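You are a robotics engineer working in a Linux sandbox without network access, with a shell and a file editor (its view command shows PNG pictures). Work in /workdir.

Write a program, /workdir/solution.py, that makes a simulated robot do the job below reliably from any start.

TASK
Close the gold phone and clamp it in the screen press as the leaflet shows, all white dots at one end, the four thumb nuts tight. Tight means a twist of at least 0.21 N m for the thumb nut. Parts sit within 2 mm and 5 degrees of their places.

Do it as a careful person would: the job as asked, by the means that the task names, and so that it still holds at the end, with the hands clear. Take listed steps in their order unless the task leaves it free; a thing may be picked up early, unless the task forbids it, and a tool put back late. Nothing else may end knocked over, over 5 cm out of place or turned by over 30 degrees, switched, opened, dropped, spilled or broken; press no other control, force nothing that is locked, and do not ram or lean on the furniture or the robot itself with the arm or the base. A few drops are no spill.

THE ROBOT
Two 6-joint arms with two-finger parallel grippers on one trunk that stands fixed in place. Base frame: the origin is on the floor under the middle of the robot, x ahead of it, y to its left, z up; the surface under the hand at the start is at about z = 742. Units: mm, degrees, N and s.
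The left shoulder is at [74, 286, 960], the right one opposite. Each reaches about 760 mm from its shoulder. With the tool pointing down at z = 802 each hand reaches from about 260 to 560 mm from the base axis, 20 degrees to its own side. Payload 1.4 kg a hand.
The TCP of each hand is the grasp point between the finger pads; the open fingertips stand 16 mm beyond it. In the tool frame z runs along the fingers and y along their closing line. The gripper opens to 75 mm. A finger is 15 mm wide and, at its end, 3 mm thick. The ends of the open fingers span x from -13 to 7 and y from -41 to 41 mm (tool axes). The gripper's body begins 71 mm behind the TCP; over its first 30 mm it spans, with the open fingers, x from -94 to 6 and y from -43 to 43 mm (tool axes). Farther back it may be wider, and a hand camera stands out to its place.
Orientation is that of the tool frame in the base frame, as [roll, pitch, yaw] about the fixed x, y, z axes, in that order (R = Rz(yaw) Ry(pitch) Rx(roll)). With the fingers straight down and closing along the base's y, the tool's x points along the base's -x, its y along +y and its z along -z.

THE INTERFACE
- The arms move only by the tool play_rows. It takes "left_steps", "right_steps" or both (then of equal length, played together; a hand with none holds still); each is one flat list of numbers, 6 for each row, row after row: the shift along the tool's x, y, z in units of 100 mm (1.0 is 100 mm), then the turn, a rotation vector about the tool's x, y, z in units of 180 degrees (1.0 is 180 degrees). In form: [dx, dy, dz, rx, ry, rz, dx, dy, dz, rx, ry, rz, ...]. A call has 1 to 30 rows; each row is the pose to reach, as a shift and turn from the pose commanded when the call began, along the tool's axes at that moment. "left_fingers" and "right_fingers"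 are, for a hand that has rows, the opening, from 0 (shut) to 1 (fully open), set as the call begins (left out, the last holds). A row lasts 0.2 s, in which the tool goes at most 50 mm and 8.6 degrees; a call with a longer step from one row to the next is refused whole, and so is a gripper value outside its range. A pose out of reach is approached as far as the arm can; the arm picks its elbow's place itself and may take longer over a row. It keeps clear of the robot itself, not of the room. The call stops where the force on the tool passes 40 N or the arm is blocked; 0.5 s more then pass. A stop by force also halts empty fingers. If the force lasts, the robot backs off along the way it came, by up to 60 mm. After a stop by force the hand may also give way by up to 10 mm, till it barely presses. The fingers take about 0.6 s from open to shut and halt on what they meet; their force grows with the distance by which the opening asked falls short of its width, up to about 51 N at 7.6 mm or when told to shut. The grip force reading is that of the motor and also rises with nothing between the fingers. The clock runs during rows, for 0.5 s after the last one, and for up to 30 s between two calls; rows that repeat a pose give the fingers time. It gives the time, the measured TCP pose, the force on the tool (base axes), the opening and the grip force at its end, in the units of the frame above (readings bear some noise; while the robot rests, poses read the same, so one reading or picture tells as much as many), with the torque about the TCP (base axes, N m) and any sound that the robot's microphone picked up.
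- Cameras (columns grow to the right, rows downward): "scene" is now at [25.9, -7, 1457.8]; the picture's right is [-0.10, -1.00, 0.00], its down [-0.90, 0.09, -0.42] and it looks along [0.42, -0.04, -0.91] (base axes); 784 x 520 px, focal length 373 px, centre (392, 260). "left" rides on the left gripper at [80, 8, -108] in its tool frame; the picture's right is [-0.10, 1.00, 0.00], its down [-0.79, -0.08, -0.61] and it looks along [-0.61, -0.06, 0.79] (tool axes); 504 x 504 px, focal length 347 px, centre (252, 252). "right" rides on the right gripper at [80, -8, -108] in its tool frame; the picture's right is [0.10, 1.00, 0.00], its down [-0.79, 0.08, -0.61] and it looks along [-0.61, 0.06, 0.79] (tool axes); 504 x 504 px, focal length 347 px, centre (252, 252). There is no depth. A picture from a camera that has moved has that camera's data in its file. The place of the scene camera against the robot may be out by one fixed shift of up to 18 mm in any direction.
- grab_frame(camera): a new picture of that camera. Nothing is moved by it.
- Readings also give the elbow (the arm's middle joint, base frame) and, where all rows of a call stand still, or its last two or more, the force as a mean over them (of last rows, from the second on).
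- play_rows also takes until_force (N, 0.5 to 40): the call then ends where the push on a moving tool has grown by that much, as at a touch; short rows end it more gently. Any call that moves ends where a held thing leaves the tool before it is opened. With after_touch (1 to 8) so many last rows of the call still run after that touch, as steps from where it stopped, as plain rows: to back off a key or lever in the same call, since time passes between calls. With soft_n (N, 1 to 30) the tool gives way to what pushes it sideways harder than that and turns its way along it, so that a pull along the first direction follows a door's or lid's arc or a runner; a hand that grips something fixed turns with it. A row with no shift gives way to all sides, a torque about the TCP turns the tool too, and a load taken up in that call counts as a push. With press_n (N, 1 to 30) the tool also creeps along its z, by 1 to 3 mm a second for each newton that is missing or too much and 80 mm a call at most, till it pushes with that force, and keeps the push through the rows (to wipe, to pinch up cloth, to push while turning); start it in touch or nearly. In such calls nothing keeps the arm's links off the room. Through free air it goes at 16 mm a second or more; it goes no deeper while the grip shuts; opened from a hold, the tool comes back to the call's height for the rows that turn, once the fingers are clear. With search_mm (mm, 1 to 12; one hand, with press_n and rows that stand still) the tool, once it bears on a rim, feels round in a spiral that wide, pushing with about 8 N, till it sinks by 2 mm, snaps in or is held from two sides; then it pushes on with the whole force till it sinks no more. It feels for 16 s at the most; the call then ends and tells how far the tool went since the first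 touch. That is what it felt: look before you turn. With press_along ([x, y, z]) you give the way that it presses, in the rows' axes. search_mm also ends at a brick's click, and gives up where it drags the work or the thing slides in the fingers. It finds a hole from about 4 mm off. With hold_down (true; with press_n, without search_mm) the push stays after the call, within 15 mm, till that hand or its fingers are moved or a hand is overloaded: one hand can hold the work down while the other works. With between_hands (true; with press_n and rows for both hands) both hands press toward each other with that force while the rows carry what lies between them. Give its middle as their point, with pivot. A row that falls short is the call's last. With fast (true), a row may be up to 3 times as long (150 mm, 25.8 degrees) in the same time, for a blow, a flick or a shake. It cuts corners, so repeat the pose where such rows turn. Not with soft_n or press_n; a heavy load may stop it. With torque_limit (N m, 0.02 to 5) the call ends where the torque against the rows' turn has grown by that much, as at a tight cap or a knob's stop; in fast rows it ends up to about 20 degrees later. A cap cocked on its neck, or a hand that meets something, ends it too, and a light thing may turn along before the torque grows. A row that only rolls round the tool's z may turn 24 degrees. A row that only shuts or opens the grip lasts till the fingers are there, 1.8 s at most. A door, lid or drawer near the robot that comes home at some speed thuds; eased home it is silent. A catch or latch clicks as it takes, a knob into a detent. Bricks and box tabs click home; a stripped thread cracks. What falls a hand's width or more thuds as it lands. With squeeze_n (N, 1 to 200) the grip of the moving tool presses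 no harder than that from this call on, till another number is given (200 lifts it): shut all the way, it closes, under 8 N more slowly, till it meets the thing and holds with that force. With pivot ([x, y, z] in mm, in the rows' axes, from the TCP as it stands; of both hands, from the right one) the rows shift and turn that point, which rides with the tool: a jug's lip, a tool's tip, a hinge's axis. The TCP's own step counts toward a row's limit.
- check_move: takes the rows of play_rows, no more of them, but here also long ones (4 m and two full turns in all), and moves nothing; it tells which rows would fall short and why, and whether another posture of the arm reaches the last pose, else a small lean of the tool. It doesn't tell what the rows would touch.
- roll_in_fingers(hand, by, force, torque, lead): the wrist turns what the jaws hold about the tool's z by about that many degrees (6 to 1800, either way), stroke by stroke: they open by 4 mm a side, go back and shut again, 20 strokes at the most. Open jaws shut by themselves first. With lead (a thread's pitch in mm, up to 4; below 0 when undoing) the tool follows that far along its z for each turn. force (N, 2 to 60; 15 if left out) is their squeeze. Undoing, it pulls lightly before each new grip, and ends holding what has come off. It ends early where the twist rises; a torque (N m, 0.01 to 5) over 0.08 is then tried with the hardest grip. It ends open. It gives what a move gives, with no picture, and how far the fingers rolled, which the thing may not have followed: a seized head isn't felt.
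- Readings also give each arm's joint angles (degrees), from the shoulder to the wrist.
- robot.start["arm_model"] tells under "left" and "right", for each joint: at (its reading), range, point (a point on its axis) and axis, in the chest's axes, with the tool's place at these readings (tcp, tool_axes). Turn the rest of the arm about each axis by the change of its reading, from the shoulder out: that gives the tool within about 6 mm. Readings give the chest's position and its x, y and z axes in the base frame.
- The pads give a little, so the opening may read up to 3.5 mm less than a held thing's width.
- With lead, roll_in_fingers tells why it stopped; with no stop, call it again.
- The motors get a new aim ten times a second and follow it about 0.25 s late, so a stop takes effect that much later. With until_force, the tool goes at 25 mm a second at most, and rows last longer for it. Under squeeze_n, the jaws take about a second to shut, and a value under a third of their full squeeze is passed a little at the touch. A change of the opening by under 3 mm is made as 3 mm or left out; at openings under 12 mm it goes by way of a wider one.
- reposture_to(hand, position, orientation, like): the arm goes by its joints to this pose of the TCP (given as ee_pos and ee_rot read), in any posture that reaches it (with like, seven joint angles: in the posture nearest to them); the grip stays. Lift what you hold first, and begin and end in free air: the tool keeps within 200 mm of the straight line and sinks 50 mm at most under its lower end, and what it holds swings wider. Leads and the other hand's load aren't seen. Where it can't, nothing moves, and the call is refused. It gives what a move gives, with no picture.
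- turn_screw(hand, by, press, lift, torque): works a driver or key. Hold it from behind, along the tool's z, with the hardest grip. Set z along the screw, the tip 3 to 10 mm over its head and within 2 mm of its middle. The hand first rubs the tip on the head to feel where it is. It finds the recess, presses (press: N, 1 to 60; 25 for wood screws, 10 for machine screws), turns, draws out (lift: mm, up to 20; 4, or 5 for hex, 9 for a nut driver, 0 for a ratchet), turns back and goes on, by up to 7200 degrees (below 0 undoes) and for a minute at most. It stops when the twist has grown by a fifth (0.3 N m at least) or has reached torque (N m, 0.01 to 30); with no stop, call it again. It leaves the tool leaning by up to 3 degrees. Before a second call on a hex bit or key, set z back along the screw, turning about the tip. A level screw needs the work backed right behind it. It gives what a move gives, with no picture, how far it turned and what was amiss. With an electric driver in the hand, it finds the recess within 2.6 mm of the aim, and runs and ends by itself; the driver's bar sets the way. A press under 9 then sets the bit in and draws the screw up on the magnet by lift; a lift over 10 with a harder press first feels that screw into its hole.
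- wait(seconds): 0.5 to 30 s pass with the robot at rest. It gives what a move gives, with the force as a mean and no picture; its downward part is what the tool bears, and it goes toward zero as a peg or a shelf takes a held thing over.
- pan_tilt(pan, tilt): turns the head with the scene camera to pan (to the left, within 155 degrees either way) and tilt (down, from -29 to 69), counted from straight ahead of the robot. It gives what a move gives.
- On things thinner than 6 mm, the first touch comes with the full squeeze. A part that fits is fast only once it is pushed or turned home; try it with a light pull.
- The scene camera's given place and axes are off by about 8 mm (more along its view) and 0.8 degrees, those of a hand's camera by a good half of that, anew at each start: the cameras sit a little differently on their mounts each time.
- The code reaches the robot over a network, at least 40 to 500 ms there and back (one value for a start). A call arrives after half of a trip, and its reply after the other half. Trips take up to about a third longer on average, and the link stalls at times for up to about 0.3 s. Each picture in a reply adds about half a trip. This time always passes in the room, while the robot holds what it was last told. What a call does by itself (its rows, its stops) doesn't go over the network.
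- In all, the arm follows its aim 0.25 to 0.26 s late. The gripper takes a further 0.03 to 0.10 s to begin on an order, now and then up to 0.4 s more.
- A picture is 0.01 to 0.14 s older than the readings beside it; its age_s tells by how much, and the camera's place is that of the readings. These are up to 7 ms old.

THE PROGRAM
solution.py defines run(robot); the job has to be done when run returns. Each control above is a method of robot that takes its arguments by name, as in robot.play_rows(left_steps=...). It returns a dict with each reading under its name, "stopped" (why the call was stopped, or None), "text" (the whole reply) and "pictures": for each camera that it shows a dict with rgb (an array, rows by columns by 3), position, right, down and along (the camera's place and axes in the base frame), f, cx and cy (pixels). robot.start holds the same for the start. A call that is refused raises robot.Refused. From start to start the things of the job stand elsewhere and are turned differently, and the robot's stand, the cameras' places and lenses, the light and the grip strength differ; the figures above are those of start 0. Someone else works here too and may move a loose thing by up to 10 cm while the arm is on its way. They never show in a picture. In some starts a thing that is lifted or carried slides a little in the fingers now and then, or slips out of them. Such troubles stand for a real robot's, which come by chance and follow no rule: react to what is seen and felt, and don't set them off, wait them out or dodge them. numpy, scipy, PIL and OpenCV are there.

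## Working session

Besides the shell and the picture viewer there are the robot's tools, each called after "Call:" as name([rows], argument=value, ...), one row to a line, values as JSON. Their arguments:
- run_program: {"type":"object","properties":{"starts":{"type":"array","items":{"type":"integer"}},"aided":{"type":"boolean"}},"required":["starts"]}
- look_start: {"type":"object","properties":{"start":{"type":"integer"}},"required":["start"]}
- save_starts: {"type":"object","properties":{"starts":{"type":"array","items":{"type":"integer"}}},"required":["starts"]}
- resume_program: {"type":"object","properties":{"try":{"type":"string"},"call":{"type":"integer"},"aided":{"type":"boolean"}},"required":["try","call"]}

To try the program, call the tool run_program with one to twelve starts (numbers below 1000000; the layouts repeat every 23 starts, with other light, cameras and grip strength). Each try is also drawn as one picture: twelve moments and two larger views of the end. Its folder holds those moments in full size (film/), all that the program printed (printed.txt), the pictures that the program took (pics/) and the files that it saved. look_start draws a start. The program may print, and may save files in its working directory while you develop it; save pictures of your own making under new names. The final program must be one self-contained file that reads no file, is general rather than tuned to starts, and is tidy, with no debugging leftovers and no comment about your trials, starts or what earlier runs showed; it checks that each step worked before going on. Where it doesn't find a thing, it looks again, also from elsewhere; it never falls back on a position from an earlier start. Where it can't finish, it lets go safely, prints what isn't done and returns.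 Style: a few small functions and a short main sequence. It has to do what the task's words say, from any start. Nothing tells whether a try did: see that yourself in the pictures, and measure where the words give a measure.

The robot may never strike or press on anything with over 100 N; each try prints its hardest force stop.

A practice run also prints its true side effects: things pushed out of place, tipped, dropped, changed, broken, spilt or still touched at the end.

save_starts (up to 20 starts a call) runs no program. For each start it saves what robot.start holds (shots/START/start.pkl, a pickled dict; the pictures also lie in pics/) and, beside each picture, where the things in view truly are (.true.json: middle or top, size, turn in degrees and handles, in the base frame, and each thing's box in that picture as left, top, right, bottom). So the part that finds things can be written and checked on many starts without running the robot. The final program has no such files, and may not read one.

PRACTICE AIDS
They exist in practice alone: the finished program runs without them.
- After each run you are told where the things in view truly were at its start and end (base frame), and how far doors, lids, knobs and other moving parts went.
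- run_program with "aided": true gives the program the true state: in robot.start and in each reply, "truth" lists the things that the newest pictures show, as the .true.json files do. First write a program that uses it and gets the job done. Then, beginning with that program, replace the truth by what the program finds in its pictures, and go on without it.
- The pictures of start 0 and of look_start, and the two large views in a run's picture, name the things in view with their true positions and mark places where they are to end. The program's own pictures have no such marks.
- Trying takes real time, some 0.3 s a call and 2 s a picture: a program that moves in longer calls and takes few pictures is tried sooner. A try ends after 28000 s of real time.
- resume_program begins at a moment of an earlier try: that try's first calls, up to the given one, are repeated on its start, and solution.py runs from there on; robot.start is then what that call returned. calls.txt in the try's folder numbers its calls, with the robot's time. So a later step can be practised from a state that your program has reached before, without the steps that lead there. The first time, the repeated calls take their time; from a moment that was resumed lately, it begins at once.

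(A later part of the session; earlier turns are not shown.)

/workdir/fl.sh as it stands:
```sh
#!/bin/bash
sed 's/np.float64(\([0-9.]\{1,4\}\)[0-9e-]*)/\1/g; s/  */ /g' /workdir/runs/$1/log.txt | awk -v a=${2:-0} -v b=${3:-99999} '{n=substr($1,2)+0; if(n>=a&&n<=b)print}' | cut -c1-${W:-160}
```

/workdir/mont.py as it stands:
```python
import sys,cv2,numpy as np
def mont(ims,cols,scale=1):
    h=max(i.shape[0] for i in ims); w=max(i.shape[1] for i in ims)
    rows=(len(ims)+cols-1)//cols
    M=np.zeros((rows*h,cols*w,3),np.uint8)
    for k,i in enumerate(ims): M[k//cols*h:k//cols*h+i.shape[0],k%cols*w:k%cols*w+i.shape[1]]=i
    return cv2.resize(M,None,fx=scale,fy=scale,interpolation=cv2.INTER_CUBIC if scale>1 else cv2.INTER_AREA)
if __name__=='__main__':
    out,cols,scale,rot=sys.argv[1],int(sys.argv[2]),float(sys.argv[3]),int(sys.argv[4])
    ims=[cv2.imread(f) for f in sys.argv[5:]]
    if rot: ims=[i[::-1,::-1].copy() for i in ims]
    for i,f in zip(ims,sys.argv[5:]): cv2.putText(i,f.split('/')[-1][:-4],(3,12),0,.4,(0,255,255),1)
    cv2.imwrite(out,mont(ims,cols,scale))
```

Call:
run_program(starts=[198,199,200,201,202,203,204,205,206,207,208,209])

```text
start 198: the program ran to its end; ended at 1402 s after 914 calls; force stops 0; side effects: none; picture: runs/070_start198/film.png
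truly, at the start (base frame, mm): screen press base middle [479.0, 247.0, 770.0], turned -44.0 degrees; pressing pad middle [230.0, 230.0, 744.0], turned -45.0 degrees; open gold phone middle [623.0, 148.0, 745.0], turned 52.0 degrees; small logic board middle [600.0, -56.0, 744.0], turned 128.0 degrees; narrow silver battery middle [520.0, -47.0, 744.0], turned 68.0 degrees; small phone screen middle [681.0, 86.0, 751.0], turned 46.0 degrees; pressing pad middle [363.0, 138.0, 744.0], turned -64.0 degrees; press plate middle [367.0, 374.0, 756.0], turned 44.0 degrees; thumb nut middle [490.0, 42.0, 749.0], turned 110.0 degrees; thumb nut middle [537.0, 92.0, 749.0], turned -32.0 degrees; thumb nut middle [565.0, 41.0, 749.0], turned 112.0 degrees; thumb nut middle [288.0, 266.0, 749.0], turned -170.0 degrees; tablet main board middle [187.0, 435.0, 751.0], turned -45.0 degrees; tablet battery middle [290.0, 481.0, 745.0], turned -45.0 degrees; tablet battery middle [233.0, 537.0, 745.0], turned -45.0 degrees; press leaflet middle [711.0, 348.0, 873.0], turned -46.0 degrees
truly, at the end (base frame, mm): screen press base middle [479.0, 247.0, 770.0], turned -44.0 degrees; press plate middle [479.0, 247.0, 791.0], turned 135.0 degrees; thumb nut middle [562.0, 229.0, 790.0], turned 108.0 degrees; thumb nut middle [459.0, 330.0, 790.0], turned -40.0 degrees; thumb nut middle [499.0, 165.0, 790.0], turned 134.0 degrees; thumb nut middle [396.0, 265.0, 790.0], turned 162.0 degrees; tablet main board middle [187.0, 435.0, 751.0], turned -45.0 degrees; tablet battery middle [290.0, 481.0, 745.0], turned -45.0 degrees; tablet battery middle [233.0, 537.0, 745.0], turned -45.0 degrees; open tablet middle [92.0, 643.0, 755.0], turned -45.0 degrees; tablet speaker middle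 [-32.0, 562.0, 745.0], turned -45.0 degrees; tablet leaflet middle [254.0, 805.0, 873.0], turned -45.0 degrees

start 199: the program ran to its end; ended at 1451 s after 904 calls; force stops 0; side effects: none; picture: runs/070_start199/film.png
truly, at the start (base frame, mm): screen press base middle [497.0, 195.0, 770.0], turned -51.0 degrees; pressing pad middle [259.0, 150.0, 744.0], turned -60.0 degrees; open gold phone middle [595.0, 57.0, 745.0], turned 42.0 degrees; small logic board middle [465.0, 39.0, 744.0], turned 92.0 degrees; narrow silver battery middle [439.0, -69.0, 744.0], turned -32.0 degrees; small phone screen middle [674.0, 15.0, 751.0], turned 49.0 degrees; pressing pad middle [351.0, 21.0, 744.0], turned -72.0 degrees; press plate middle [368.0, 304.0, 756.0], turned 45.0 degrees; thumb nut middle [595.0, -65.0, 749.0], turned -150.0 degrees; thumb nut middle [509.0, -56.0, 749.0], turned -24.0 degrees; thumb nut middle [529.0, -124.0, 749.0], turned 53.0 degrees; thumb nut middle [413.0, 114.0, 749.0], turned 41.0 degrees; tablet battery middle [290.0, 410.0, 745.0], turned -45.0 degrees; tablet main board middle [187.0, 364.0, 751.0], turned -45.0 degrees; press leaflet middle [649.0, 351.0, 873.0], turned -46.0 degrees; tablet battery middle [233.0, 467.0, 745.0], turned -45.0 degrees
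truly, at the end (base frame, mm): screen press base middle [497.0, 195.0, 770.0], turned -51.0 degrees; pressing pad middle [497.0, 195.0, 760.0], turned -52.0 degrees; press plate middle [497.0, 194.0, 791.0], turned 129.0 degrees; thumb nut middle [507.0, 110.0, 790.0], turned -151.0 degrees; thumb nut middle [417.0, 223.0, 790.0], turned -9.0 degrees; thumb nut middle [488.0, 279.0, 790.0], turned 72.0 degrees; thumb nut middle [578.0, 166.0, 790.0], turned 4.0 degrees; tablet main board middle [187.0, 364.0, 751.0], turned -45.0 degrees; tablet battery middle [233.0, 467.0, 745.0], turned -45.0 degrees; tablet battery middle [290.0, 410.0, 745.0], turned -45.0 degrees; open tablet middle [92.0, 573.0, 755.0], turned -45.0 degrees; tablet leaflet middle [254.0, 734.0, 873.0], turned -45.0 degrees

start 200: the program ran to its end; ended at 1657 s after 986 calls; force stops 0; side effects: none; picture: runs/070_start200/film.png
truly, at the start (base frame, mm): screen press base middle [493.0, 152.0, 770.0], turned -43.0 degrees; pressing pad middle [407.0, -23.0, 744.0], turned 44.0 degrees; open gold phone middle [619.0, 74.0, 745.0], turned 45.0 degrees; small logic board middle [427.0, -111.0, 744.0], turned 62.0 degrees; narrow silver battery middle [492.0, -55.0, 744.0], turned -47.0 degrees; small phone screen middle [682.0, 11.0, 751.0], turned 45.0 degrees; pressing pad middle [353.0, 90.0, 744.0], turned 109.0 degrees; press plate middle [368.0, 304.0, 756.0], turned 45.0 degrees; thumb nut middle [542.0, -4.0, 749.0], turned -175.0 degrees; thumb nut middle [525.0, -117.0, 749.0], turned 50.0 degrees; thumb nut middle [605.0, -106.0, 749.0], turned 43.0 degrees; thumb nut middle [277.0, 206.0, 749.0], turned 166.0 degrees; tablet main board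 middle [187.0, 364.0, 751.0], turned -45.0 degrees; tablet battery middle [290.0, 410.0, 745.0], turned -45.0 degrees; tablet battery middle [233.0, 467.0, 745.0], turned -45.0 degrees
truly, at the end (base frame, mm): screen press base middle [493.0, 152.0, 770.0], turned -43.0 degrees; press plate middle [492.0, 152.0, 791.0], turned 137.0 degrees; thumb nut middle [577.0, 136.0, 790.0], turned -173.0 degrees; thumb nut middle [410.0, 167.0, 790.0], turned 54.0 degrees; thumb nut middle [471.0, 234.0, 790.0], turned 45.0 degrees; thumb nut middle [516.0, 70.0, 790.0], turned 146.0 degrees; tablet main board middle [187.0, 364.0, 751.0], turned -45.0 degrees; tablet battery middle [233.0, 467.0, 745.0], turned -45.0 degrees; tablet battery middle [290.0, 410.0, 745.0], turned -45.0 degrees; open tablet middle [92.0, 573.0, 755.0], turned -45.0 degrees; tablet leaflet middle [254.0, 734.0, 873.0], turned -45.0 degrees

start 201: the program ran to its end; ended at 1481 s after 874 calls; force stops 0; side effects: none; picture: runs/070_start201/film.png
truly, at the start (base frame, mm): screen press base middle [493.0, 228.0, 770.0], turned -43.0 degrees; pressing pad middle [269.0, 192.0, 744.0], turned -40.0 degrees; open gold phone middle [618.0, 155.0, 745.0], turned 48.0 degrees; small logic board middle [434.0, 56.0, 744.0], turned -23.0 degrees; narrow silver battery middle [562.0, -43.0, 744.0], turned 151.0 degrees; small phone screen middle [682.0, 81.0, 751.0], turned 45.0 degrees; pressing pad middle [385.0, 128.0, 744.0], turned 41.0 degrees; press plate middle [398.0, 381.0, 756.0], turned -130.0 degrees; thumb nut middle [447.0, -11.0, 749.0], turned 46.0 degrees; thumb nut middle [528.0, 66.0, 749.0], turned -37.0 degrees; thumb nut middle [505.0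, 4.0, 749.0], turned 146.0 degrees; thumb nut middle [260.0, 317.0, 749.0], turned -166.0 degrees; tablet main board middle [187.0, 435.0, 751.0], turned -45.0 degrees; tablet battery middle [290.0, 481.0, 745.0], turned -45.0 degrees; tablet battery middle [233.0, 537.0, 745.0], turned -45.0 degrees; press leaflet middle [696.0, 395.0, 873.0], turned -45.0 degrees
truly, at the end (base frame, mm): screen press base middle [493.0, 228.0, 770.0], turned -43.0 degrees; press plate middle [493.0, 227.0, 791.0], turned -43.0 degrees; thumb nut middle [471.0, 310.0, 790.0], turned 44.0 degrees; thumb nut middle [576.0, 212.0, 790.0], turned -39.0 degrees; thumb nut middle [410.0, 244.0, 790.0], turned 147.0 degrees; thumb nut middle [515.0, 146.0, 790.0], turned -82.0 degrees; tablet main board middle [187.0, 435.0, 751.0], turned -45.0 degrees; tablet battery middle [290.0, 481.0, 745.0], turned -45.0 degrees; tablet battery middle [233.0, 537.0, 745.0], turned -45.0 degrees; open tablet middle [92.0, 643.0, 755.0], turned -45.0 degrees; tablet leaflet middle [254.0, 805.0, 873.0], turned -45.0 degrees

start 202: the program ran to its end; ended at 1503 s after 845 calls; force stops 0; side effects: none; picture: runs/070_start202/film.png
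truly, at the start (base frame, mm): screen press base middle [503.0, 272.0, 770.0], turned 116.0 degrees; pressing pad middle [230.0, 230.0, 744.0], turned -45.0 degrees; open gold phone middle [624.0, 154.0, 745.0], turned 40.0 degrees; small logic board middle [533.0, -112.0, 744.0], turned 162.0 degrees; narrow silver battery middle [453.0, 46.0, 744.0], turned -58.0 degrees; small phone screen middle [674.0, 84.0, 751.0], turned 43.0 degrees; pressing pad middle [378.0, 159.0, 744.0], turned -87.0 degrees; press plate middle [355.0, 384.0, 756.0], turned 47.0 degrees; thumb nut middle [537.0, 75.0, 749.0], turned 83.0 degrees; thumb nut middle [565.0, -12.0, 749.0], turned -167.0 degrees; thumb nut middle [490.0, -71.0, 749.0], turned 88.0 degrees; thumb nut middle [287.0, 276.0, 749.0], turned -70.0 degrees; tablet main board middle [187.0, 435.0, 751.0], turned -45.0 degrees; tablet battery middle [290.0, 481.0, 745.0], turned -45.0 degrees; press leaflet middle [603.0, 460.0, 873.0], turned -45.0 degrees
truly, at the end (base frame, mm): screen press base middle [503.0, 272.0, 770.0], turned 116.0 degrees; press plate middle [503.0, 272.0, 791.0], turned 116.0 degrees; thumb nut middle [432.0, 317.0, 790.0], turned 90.0 degrees; thumb nut middle [575.0, 226.0, 790.0], turned -149.0 degrees; thumb nut middle [513.0, 356.0, 790.0], turned 127.0 degrees; thumb nut middle [494.0, 187.0, 790.0], turned -91.0 degrees; tablet main board middle [187.0, 435.0, 751.0], turned -45.0 degrees; tablet battery middle [290.0, 481.0, 745.0], turned -45.0 degrees; tablet battery middle [233.0, 537.0, 745.0], turned -45.0 degrees; antenna block middle [11.0, 520.0, 745.0], turned -45.0 degrees; open tablet middle [92.0, 643.0, 755.0], turned -45.0 degrees; tablet speaker middle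 [-32.0, 562.0, 745.0], turned -45.0 degrees; press leaflet middle [603.0, 460.0, 873.0], turned -45.0 degrees

start 203: the program ran to its end; ended at 1327 s after 879 calls; force stops 0; side effects: none; picture: runs/070_start203/film.png
truly, at the start (base frame, mm): screen press base middle [463.0, 196.0, 770.0], turned 143.0 degrees; pressing pad middle [208.0, 180.0, 744.0], turned -47.0 degrees; open gold phone middle [594.0, 116.0, 745.0], turned 44.0 degrees; small logic board middle [506.0, -94.0, 744.0], turned 79.0 degrees; narrow silver battery middle [434.0, -26.0, 744.0], turned 161.0 degrees; small phone screen middle [643.0, 54.0, 751.0], turned 45.0 degrees; pressing pad middle [360.0, 80.0, 744.0], turned -173.0 degrees; press plate middle [341.0, 330.0, 756.0], turned 49.0 degrees; thumb nut middle [457.0, 30.0, 749.0], turned -124.0 degrees; thumb nut middle [503.0, 2.0, 749.0], turned -143.0 degrees; thumb nut middle [578.0, -22.0, 749.0], turned 152.0 degrees; thumb nut middle [249.0, 240.0, 749.0], turned -109.0 degrees; tablet battery middle [255.0, 445.0, 745.0], turned -45.0 degrees; press leaflet middle [581.0, 404.0, 873.0], turned -44.0 degrees; tablet battery middle [198.0, 502.0, 745.0], turned -45.0 degrees
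truly, at the end (base frame, mm): screen press base middle [463.0, 196.0, 770.0], turned 142.0 degrees; pressing pad middle [463.0, 196.0, 760.0], turned 142.0 degrees; press plate middle [462.0, 197.0, 791.0], turned 142.0 degrees; thumb nut middle [547.0, 188.0, 790.0], turned -114.0 degrees; thumb nut middle [378.0, 204.0, 790.0], turned -137.0 degrees; thumb nut middle [492.0, 117.0, 790.0], turned 161.0 degrees; thumb nut middle [433.0, 276.0, 790.0], turned 18.0 degrees; tablet main board middle [152.0, 400.0, 751.0], turned -45.0 degrees; tablet battery middle [255.0, 445.0, 745.0], turned -45.0 degrees; tablet battery middle [198.0, 502.0, 745.0], turned -45.0 degrees; open tablet middle [57.0, 608.0, 755.0], turned -45.0 degrees; tablet speaker middle [-67.0, 527.0, 745.0], turned -45.0 degrees; tablet leaflet middle [218.0, 770.0, 873.0], turned -45.0 degrees; press leaflet middle [581.0, 404.0, 873.0], turned -44.0 degrees

start 204: the program ran to its end; ended at 1751 s after 1129 calls; force stops 0; side effects: none; picture: runs/070_start204/film.png
truly, at the start (base frame, mm): screen press base middle [546.0, 154.0, 770.0], turned -46.0 degrees; pressing pad middle [270.0, 135.0, 744.0], turned -47.0 degrees; open gold phone middle [659.0, 31.0, 745.0], turned 40.0 degrees; small logic board middle [486.0, 42.0, 744.0], turned 132.0 degrees; narrow silver battery middle [634.0, -135.0, 744.0], turned -90.0 degrees; small phone screen middle [718.0, -25.0, 751.0], turned 45.0 degrees; pressing pad middle [383.0, 23.0, 744.0], turned -44.0 degrees; press plate middle [407.0, 253.0, 756.0], turned 49.0 degrees; thumb nut middle [546.0, 15.0, 749.0], turned -128.0 degrees; thumb nut middle [474.0, -44.0, 749.0], turned 67.0 degrees; thumb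 nut middle [562.0, -101.0, 749.0], turned -168.0 degrees; thumb nut middle [401.0, 97.0, 749.0], turned -70.0 degrees; shield can middle [194.0, 251.0, 744.0], turned -45.0 degrees; tablet main board middle [223.0, 329.0, 751.0], turned -45.0 degrees; tablet battery middle [325.0, 375.0, 745.0], turned -45.0 degrees; tablet battery middle [269.0, 431.0, 745.0], turned -45.0 degrees
truly, at the end (base frame, mm): screen press base middle [546.0, 154.0, 770.0], turned -46.0 degrees; press plate middle [547.0, 153.0, 791.0], turned 134.0 degrees; thumb nut middle [564.0, 71.0, 790.0], turned -116.0 degrees; thumb nut middle [628.0, 133.0, 790.0], turned 69.0 degrees; thumb nut middle [528.0, 237.0, 790.0], turned 172.0 degrees; thumb nut middle [464.0, 174.0, 790.0], turned -74.0 degrees; tablet main board middle [223.0, 329.0, 751.0], turned -45.0 degrees; tablet battery middle [269.0, 431.0, 745.0], turned -45.0 degrees; shield can middle [194.0, 251.0, 744.0], turned -45.0 degrees; tablet battery middle [325.0, 375.0, 745.0], turned -45.0 degrees; open tablet middle [127.0, 537.0, 755.0], turned -45.0 degrees; tablet leaflet middle [289.0, 699.0, 873.0], turned -45.0 degrees

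start 205: the program ran to its end; ended at 2334 s after 1310 calls; force stops 0; side effects: none; picture: runs/070_start205/film.png
truly, at the start (base frame, mm): screen press base middle [499.0, 46.0, 770.0], turned -43.0 degrees; pressing pad middle [252.0, 11.0, 744.0], turned -37.0 degrees; open gold phone middle [620.0, -62.0, 745.0], turned 46.0 degrees; small logic board middle [594.0, -241.0, 744.0], turned -23.0 degrees; narrow silver battery middle [417.0, -11.0, 744.0], turned 139.0 degrees; small phone screen middle [682.0, -131.0, 751.0], turned 45.0 degrees; pressing pad middle [347.0, -112.0, 744.0], turned -10.0 degrees; press plate middle [368.0, 163.0, 756.0], turned 45.0 degrees; thumb nut middle [476.0, -147.0, 749.0], turned -21.0 degrees; thumb nut middle [568.0, -184.0, 749.0], turned -179.0 degrees; thumb nut middle [484.0, -221.0, 749.0], turned -66.0 degrees; thumb nut middle [326.0, 36.0, 749.0], turned 151.0 degrees; tablet main board middle [187.0, 223.0, 751.0], turned -45.0 degrees; tablet battery middle [290.0, 269.0, 745.0], turned -45.0 degrees; tablet battery middle [233.0, 325.0, 745.0], turned -45.0 degrees
truly, at the end (base frame, mm): screen press base middle [499.0, 46.0, 770.0], turned -44.0 degrees; press plate middle [499.0, 45.0, 791.0], turned -44.0 degrees; thumb nut middle [582.0, 29.0, 790.0], turned -16.0 degrees; thumb nut middle [520.0, -36.0, 790.0], turned -177.0 degrees; thumb nut middle [478.0, 128.0, 790.0], turned -49.0 degrees; thumb nut middle [416.0, 63.0, 790.0], turned 141.0 degrees; open tablet middle [92.0, 431.0, 755.0], turned -45.0 degrees; tablet battery middle [233.0, 325.0, 745.0], turned -45.0 degrees; tablet leaflet middle [254.0, 593.0, 873.0], turned -45.0 degrees; tablet battery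 middle [290.0, 269.0, 745.0], turned -45.0 degrees; tablet main board middle [187.0, 223.0, 751.0], turned -45.0 degrees

start 206: the program ran to its end; ended at 1937 s after 1226 calls; force stops 0; side effects: none; picture: runs/070_start206/film.png
truly, at the start (base frame, mm): screen press base middle [529.0, 82.0, 770.0], turned -54.0 degrees; pressing pad middle [266.0, 52.0, 744.0], turned -41.0 degrees; open gold phone middle [633.0, -47.0, 745.0], turned -139.0 degrees; small logic board middle [546.0, -254.0, 744.0], turned -126.0 degrees; narrow silver battery middle [518.0, -179.0, 744.0], turned 145.0 degrees; small phone screen middle [706.0, -104.0, 751.0], turned 46.0 degrees; pressing pad middle [387.0, -35.0, 744.0], turned 33.0 degrees; press plate middle [403.0, 198.0, 756.0], turned 45.0 degrees; thumb nut middle [495.0, -98.0, 749.0], turned 172.0 degrees; thumb nut middle [601.0, -172.0, 749.0], turned 141.0 degrees; thumb nut middle [621.0, -258.0, 749.0], turned 157.0 degrees; thumb nut middle [295.0, 118.0, 749.0], turned 152.0 degrees; shield can middle [194.0, 180.0, 744.0], turned -45.0 degrees; tablet main board middle [223.0, 258.0, 751.0], turned -45.0 degrees; tablet battery middle [325.0, 304.0, 745.0], turned -45.0 degrees; tablet battery middle [269.0, 361.0, 745.0], turned -45.0 degrees
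truly, at the end (base frame, mm): screen press base middle [529.0, 82.0, 770.0], turned -54.0 degrees; press plate middle [529.0, 82.0, 791.0], turned 126.0 degrees; thumb nut middle [608.0, 50.0, 790.0], turned 158.0 degrees; thumb nut middle [523.0, 167.0, 790.0], turned -66.0 degrees; thumb nut middle [536.0, -3.0, 790.0], turned -132.0 degrees; thumb nut middle [451.0, 113.0, 790.0], turned 146.0 degrees; open tablet middle [127.0, 467.0, 755.0], turned -45.0 degrees; tablet battery middle [269.0, 361.0, 745.0], turned -45.0 degrees; tablet main board middle [223.0, 258.0, 751.0], turned -45.0 degrees; tablet battery middle [325.0, 304.0, 745.0], turned -45.0 degrees; tablet leaflet middle [289.0, 628.0, 873.0], turned -45.0 degrees; shield can middle [194.0, 180.0, 744.0], turned -45.0 degrees

start 207: the program ran to its end; ended at 1754 s after 1047 calls; force stops 0; side effects: none; picture: runs/070_start207/film.png
truly, at the start (base frame, mm): screen press base middle [466.0, 72.0, 770.0], turned -66.0 degrees; pressing pad middle [201.0, 60.0, 744.0], turned -45.0 degrees; open gold phone middle [592.0, -31.0, 745.0], turned 53.0 degrees; small logic board middle [487.0, -309.0, 744.0], turned -64.0 degrees; narrow silver battery middle [465.0, -212.0, 744.0], turned 163.0 degrees; small phone screen middle [647.0, -95.0, 751.0], turned 45.0 degrees; pressing pad middle [373.0, -59.0, 744.0], turned 108.0 degrees; press plate middle [332.0, 198.0, 756.0], turned 45.0 degrees; thumb nut middle [493.0, -138.0, 749.0], turned 6.0 degrees; thumb nut middle [538.0, -168.0, 749.0], turned 140.0 degrees; thumb nut middle [532.0, -271.0, 749.0], turned -129.0 degrees; thumb nut middle [307.0, 21.0, 749.0], turned 98.0 degrees; tablet main board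 middle [152.0, 258.0, 751.0], turned -45.0 degrees; tablet battery middle [255.0, 304.0, 745.0], turned -45.0 degrees; tablet battery middle [198.0, 361.0, 745.0], turned -45.0 degrees; press leaflet middle [591.0, 265.0, 873.0], turned -48.0 degrees
truly, at the end (base frame, mm): screen press base middle [466.0, 72.0, 770.0], turned -66.0 degrees; press plate middle [465.0, 72.0, 791.0], turned 114.0 degrees; thumb nut middle [396.0, 120.0, 790.0], turned 12.0 degrees; thumb nut middle [479.0, 156.0, 790.0], turned 135.0 degrees; thumb nut middle [454.0, -12.0, 790.0], turned -83.0 degrees; thumb nut middle [536.0, 24.0, 790.0], turned 103.0 degrees; tablet battery middle [198.0, 361.0, 745.0], turned -45.0 degrees; tablet battery middle [255.0, 304.0, 745.0], turned -45.0 degrees; tablet main board middle [152.0, 258.0, 751.0], turned -45.0 degrees; open tablet middle [57.0, 467.0, 755.0], turned -45.0 degrees; tablet leaflet middle [218.0, 628.0, 873.0], turned -45.0 degrees; press leaflet middle [591.0, 265.0, 873.0], turned -48.0 degrees

start 208: the program ran to its end; ended at 1657 s after 878 calls; force stops 0; side effects: none; picture: runs/070_start208/film.png
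truly, at the start (base frame, mm): screen press base middle [533.0, 276.0, 770.0], turned -10.0 degrees; pressing pad middle [270.0, 258.0, 744.0], turned -46.0 degrees; open gold phone middle [654.0, 180.0, 745.0], turned 45.0 degrees; small logic board middle [415.0, 37.0, 744.0], turned -52.0 degrees; narrow silver battery middle [476.0, 98.0, 744.0], turned 18.0 degrees; small phone screen middle [718.0, 117.0, 751.0], turned 45.0 degrees; pressing pad middle [388.0, 175.0, 744.0], turned -51.0 degrees; press plate middle [403.0, 410.0, 756.0], turned 45.0 degrees; thumb nut middle [527.0, 46.0, 749.0], turned 100.0 degrees; thumb nut middle [634.0, 54.0, 749.0], turned -8.0 degrees; thumb nut middle [574.0, -47.0, 749.0], turned -21.0 degrees; thumb nut middle [283.0, 338.0, 749.0], turned -47.0 degrees; shield can middle [194.0, 392.0, 744.0], turned -45.0 degrees; tablet main board middle [223.0, 470.0, 751.0], turned -45.0 degrees; tablet battery middle [325.0, 516.0, 745.0], turned -45.0 degrees; tablet battery middle [269.0, 573.0, 745.0], turned -45.0 degrees
truly, at the end (base frame, mm): screen press base middle [533.0, 276.0, 770.0], turned -11.0 degrees; press plate middle [532.0, 276.0, 791.0], turned -11.0 degrees; thumb nut middle [612.0, 307.0, 790.0], turned 94.0 degrees; thumb nut middle [596.0, 219.0, 790.0], turned -9.0 degrees; thumb nut middle [471.0, 333.0, 790.0], turned -8.0 degrees; thumb nut middle [454.0, 245.0, 790.0], turned -105.0 degrees; shield can middle [194.0, 392.0, 744.0], turned -45.0 degrees; tablet main board middle [223.0, 470.0, 751.0], turned -45.0 degrees; tablet battery middle [325.0, 516.0, 745.0], turned -45.0 degrees; tablet battery middle [269.0, 573.0, 745.0], turned -45.0 degrees; small camera middle [-7.0, 516.0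, 745.0], turned -45.0 degrees; open tablet middle [127.0, 679.0, 755.0], turned -45.0 degrees

start 209: the program ran to its end; ended at 1613 s after 849 calls; force stops 0; side effects: none; picture: runs/070_start209/film.png
truly, at the start (base frame, mm): screen press base middle [473.0, 276.0, 770.0], turned -150.0 degrees; pressing pad middle [280.0, 301.0, 744.0], turned -131.0 degrees; open gold phone middle [610.0, 226.0, 745.0], turned 49.0 degrees; small logic board middle [524.0, 20.0, 744.0], turned -107.0 degrees; narrow silver battery middle [501.0, 158.0, 744.0], turned 39.0 degrees; small phone screen middle [682.0, 152.0, 751.0], turned 45.0 degrees; pressing pad middle [349.0, 122.0, 744.0], turned -75.0 degrees; press plate middle [368.0, 446.0, 756.0], turned 47.0 degrees; thumb nut middle [576.0, 123.0, 749.0], turned 157.0 degrees; thumb nut middle [516.0, 97.0, 749.0], turned 51.0 degrees; thumb nut middle [592.0, -22.0, 747.0], turned -100.0 degrees; thumb nut middle [240.0, 351.0, 749.0], turned -51.0 degrees; tablet main board middle [187.0, 506.0, 751.0], turned -45.0 degrees; tablet battery middle [290.0, 552.0, 745.0], turned -45.0 degrees; tablet battery middle [233.0, 608.0, 745.0], turned -45.0 degrees; vibration motor middle [50.0, 552.0, 745.0], turned -45.0 degrees
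truly, at the end (base frame, mm): screen press base middle [473.0, 276.0, 770.0], turned -150.0 degrees; press plate middle [472.0, 276.0, 791.0], turned -150.0 degrees; thumb nut middle [513.0, 351.0, 790.0], turned 166.0 degrees; thumb nut middle [433.0, 202.0, 790.0], turned 33.0 degrees; thumb nut middle [388.0, 280.0, 790.0], turned -88.0 degrees; thumb nut middle [558.0, 273.0, 790.0], turned 104.0 degrees; tablet main board middle [187.0, 506.0, 751.0], turned -45.0 degrees; tablet battery middle [290.0, 552.0, 745.0], turned -45.0 degrees; tablet battery middle [233.0, 608.0, 745.0], turned -45.0 degrees; small camera middle [-42.0, 552.0, 745.0], turned -45.0 degrees; tablet speaker middle [-32.0, 633.0, 745.0], turned -45.0 degrees; open tablet middle [92.0, 714.0, 755.0], turned -45.0 degrees
```

```bash
cd /workdir; for d in runs/070_*; do echo "$d: $(cat $d/printed.txt | head -3 | cut -c1-200)"; done; cat t69.py; cat t55.py; python3 t69.py 1,-4,-3,-2 8 240 070; cp pics/m.png pics/layers070.png
```

```text
runs/070_start198: 
runs/070_start199: 
runs/070_start200: 
runs/070_start201: 
runs/070_start202: 
runs/070_start203: 
runs/070_start204: 
runs/070_start205: 
runs/070_start206: 
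runs/070_start207: 
runs/070_start208: 
runs/070_start209: 
"""pictures just after a part was let go over the press"""
import sys,glob,json,os,cv2,numpy as np
from mont import mont
def base_of(s):
    T=json.load(open(f'shots/{s%23}/pics/000_scene.true.json'))
    T=T if isinstance(T,list) else T.get('things',T)
    t=[t for t in T if 'press base' in t['name']][0]
    return np.array([v for v in t.values() if isinstance(v,list) and len(v)==3 and v[2]>700][0][:2])
def pics(d):
    s=int(d.split('start')[1]); B=base_of(s)
    F=sorted(glob.glob(d+'/pics/*.png'),key=lambda f:int(os.path.basename(f).split('_')[0]))
    out=[];prev=None
    for f in F:
        j=json.load(open(f[:-4]+'.json'))
        if 'scene' in f: prev=None; continue
        p=np.array(j['position']); R=np.array([j['right'],j['down'],j['along']]).T
        tcp=p+R@np.array([0,-2,134.])
        if prev is not None and np.linalg.norm((tcp-prev)[:2])<14 and 18<(tcp-prev)[2] and np.linalg.norm(tcp[:2]-B)<60:
            out.append(f)
        prev=tcp
    return out
def tile(f,size):
    im=cv2.resize(cv2.imread(f)[::-1,::-1][120:504,60:444],(size,size),interpolation=cv2.INTER_AREA)
    cv2.putText(im,f.split('start')[1][:3]+' '+os.path.basename(f).split('_')[0],(4,14),0,.5,(0,255,255),2); return im
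if __name__=='__main__':
    ims=[]
    for r in sys.argv[4:]:
        for d in sorted(glob.glob(f'runs/{r}_start*')):
            F=pics(d)
            for k in map(int,sys.argv[1].split(',')):
                if -len(F)<=k<len(F): ims.append(tile(F[k],int(sys.argv[3])))
    cv2.imwrite('pics/m.png',mont(ims,int(sys.argv[2])))
import sys,glob,os,cv2
from mont import mont
ims=[]
for d in sorted(glob.glob(f'runs/{sys.argv[1]}_start*')):
    F=sorted(glob.glob(d+'/pics/*.png'),key=lambda f:int(os.path.basename(f).split('_')[0]))[3:]
    L=open(d+'/calls.txt').read().splitlines()
    N=[int(l.split()[0]) for l in L if 'grab_frame' in l]
    print(d,len(F),len(N))
    for l in L:
        if 'reposture' in l:
            c=int(l.split()[0]); k=max(i for i,n in enumerate(N) if n<c); print('  ',l.strip())
            nxt=[f for f in F[k+1:] if 'scene' not in f][:1]
            for f in [F[k]]+nxt:
                im=cv2.resize(cv2.imread(f)[::-1,::-1],(320,320),interpolation=cv2.INTER_AREA)
                cv2.putText(im,d[-3:]+' '+os.path.basename(f)[:-4],(4,16),0,.6,(0,255,255),2); ims.append(im)
cv2.imwrite('pics/m.png',mont(ims,4))
```

View /workdir/pics/layers070.png

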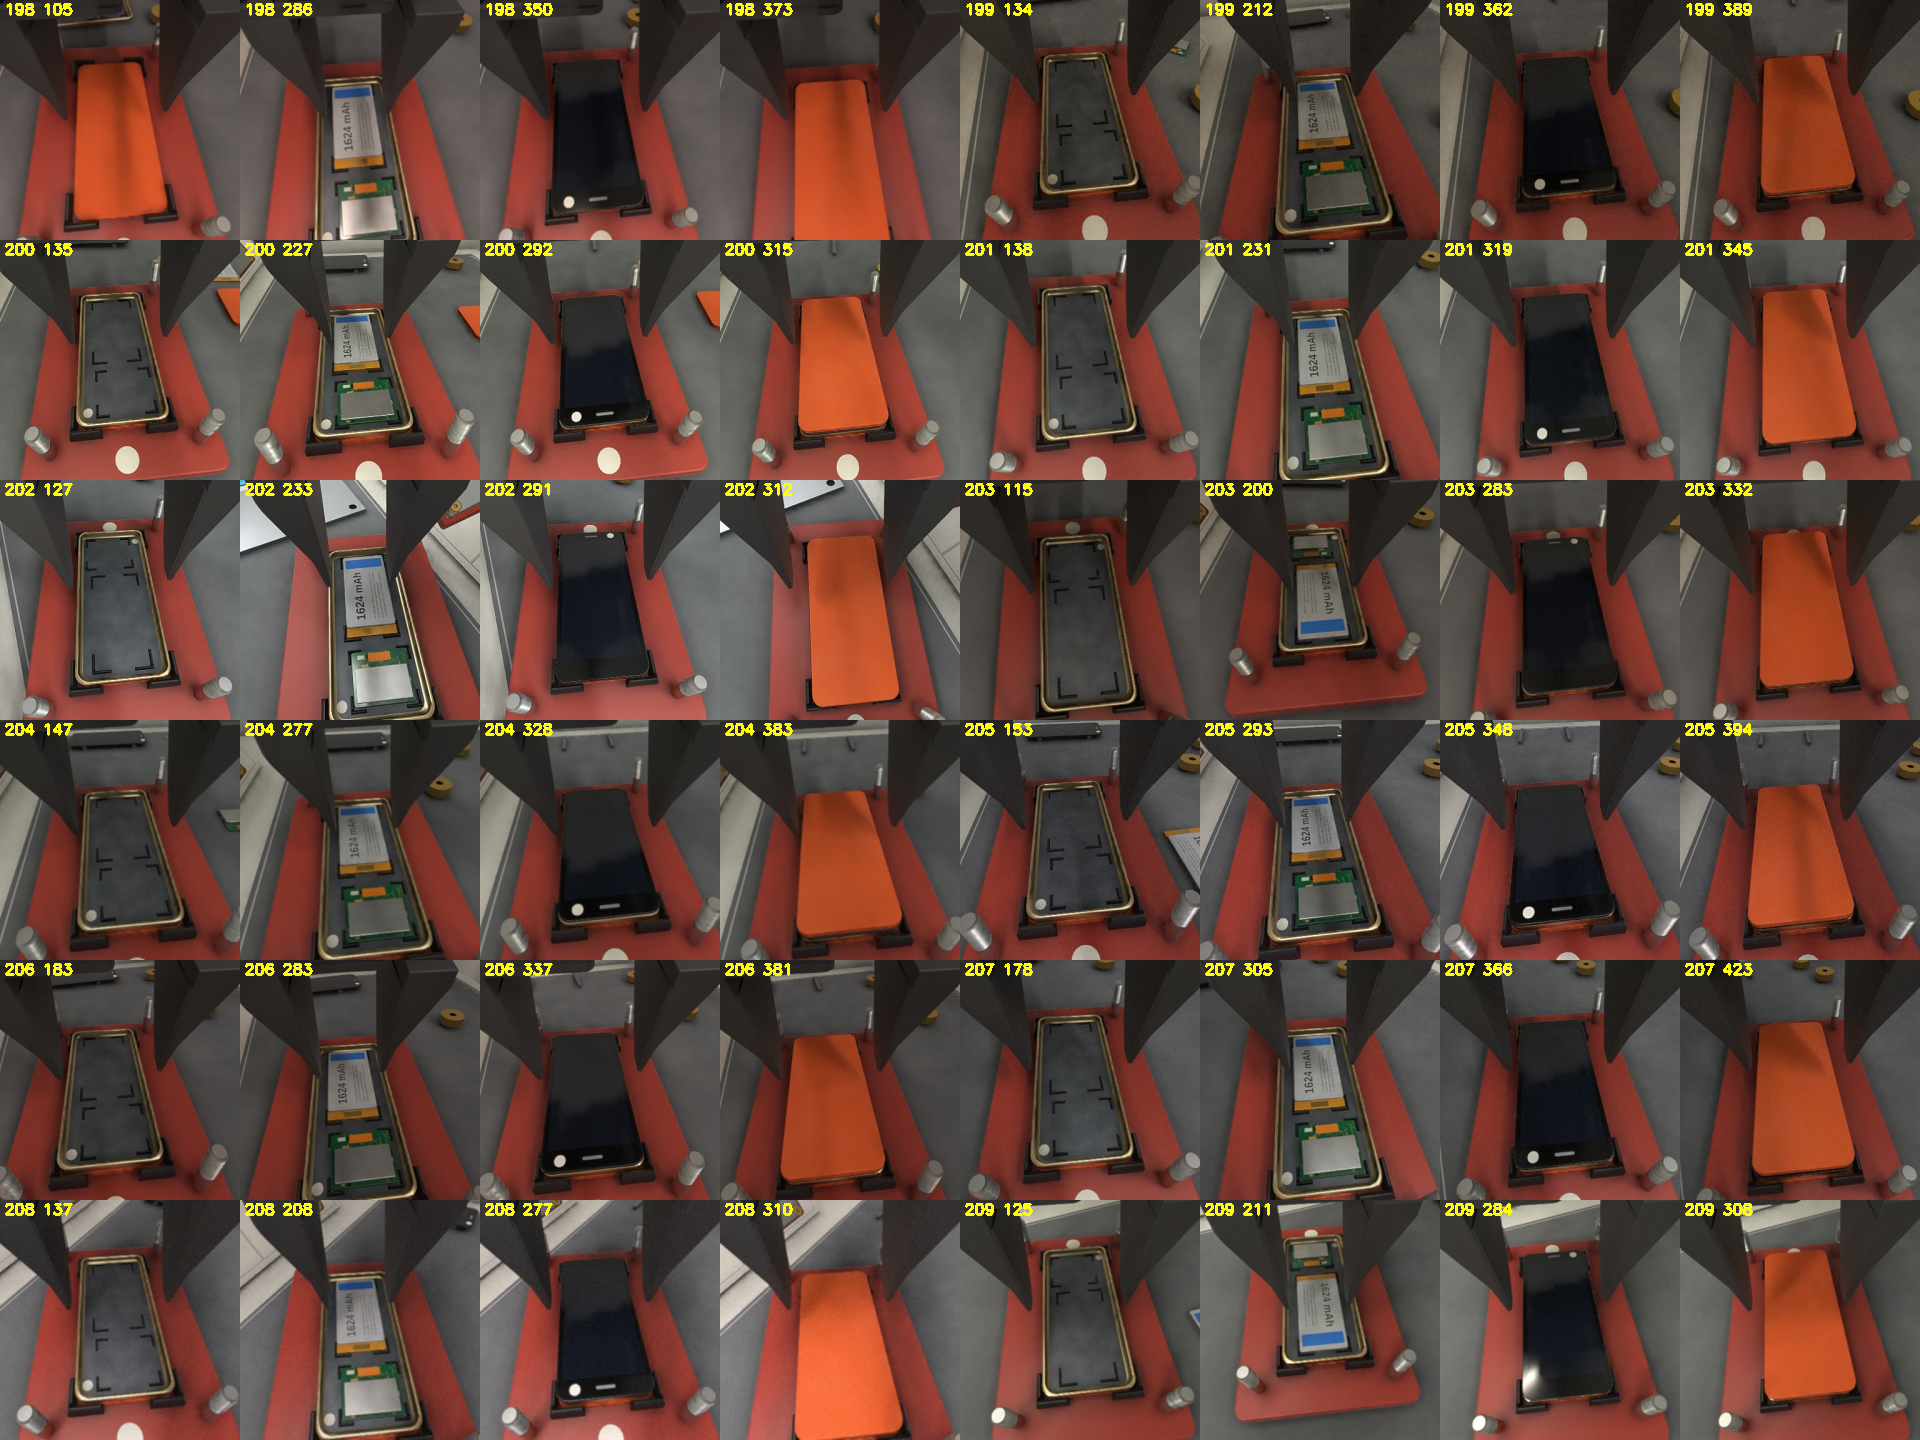

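```bash
cd /workdir && python3 t55.py 070; cp pics/m.png pics/slips070.png; tail -30 runs/070_start198/calls.txt | cut -c1-200; ls runs/070_start198; cat tw.sh
```

```text
runs/070_start198 147 147
   47 91.9 s reposture_to
runs/070_start199 146 146
   203 324.8 s reposture_to
runs/070_start200 143 143
runs/070_start201 134 134
runs/070_start202 133 133
runs/070_start203 137 137
runs/070_start204 148 148
runs/070_start205 161 161
   163 309.4 s reposture_to
runs/070_start206 157 157
runs/070_start207 154 154
   220 381.2 s reposture_to
runs/070_start208 129 129
runs/070_start209 135 135
885 1366.0 s play_rows
886 1367.2 s play_rows
887 1368.4 s play_rows
888 1369.6 s play_rows
889 1370.5 s play_rows
890 1371.3 s play_rows
891 1372.1 s play_rows
892 1372.9 s play_rows
893 1373.7 s play_rows
894 1374.5 s play_rows
895 1375.3 s play_rows
896 1376.1 s play_rows
897 1377.3 s play_rows
898 1379.1 s play_rows
899 1382.0 s play_rows
900 1382.1 s grab_frame
901 1384.4 s play_rows
902 1385.6 s play_rows
903 1386.8 s play_rows
904 1388.0 s play_rows
905 1389.3 s play_rows
906 1390.3 s play_rows
907 1391.1 s play_rows
908 1391.8 s play_rows
909 1392.7 s play_rows
910 1393.5 s play_rows
911 1394.2 s play_rows
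912 1395.5 s play_rows
913 1397.2 s play_rows
914 1401.5 s play_rows
calls.txt
film
film.png
pics
printed.txt
solution.py
#!/bin/bash
# tw.sh run a b : compact view of the tightening
W=200 ./fl.sh $1 $2 $3 | sed 's/\.0\b//g; s/\[\([0-9]*\) [0-9]*s\]/\1/' | awk '/ twist /{printf "%s/%s ", $3,$9; next} / stroke /{s=$0; sub(/\[.*\] true yaw/,"y",s); printf "\n%s  :: ", s; next} /tightened|TROUBLE|strokes/{printf "\n%s", $0}'; echo
```

View /workdir/pics/slips070.png

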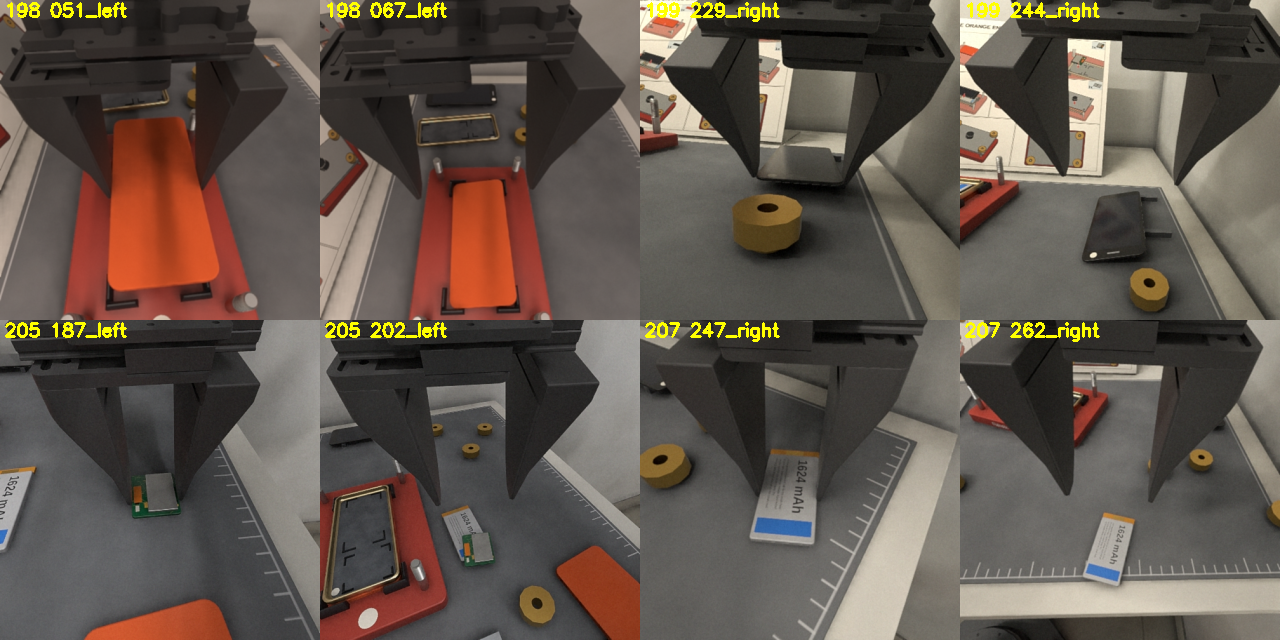

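```bash
cd /workdir && ls runs/070_start198/film; python3 - <<'E'
import glob,cv2,os
from mont import mont
ims=[]
for d in sorted(glob.glob('runs/070_start*')):
    im=cv2.imread(d+'/film.png'); print(d,im.shape)
    break
E
```

```text
00_0s.png
01_63s.png
02_98s.png
03_158s.png
04_219s.png
05_346s.png
06_475s.png
07_693s.png
08_817s.png
09_1006s.png
10_1175s.png
11_1402s.png
runs/070_start198 (1000, 1280, 3)
```

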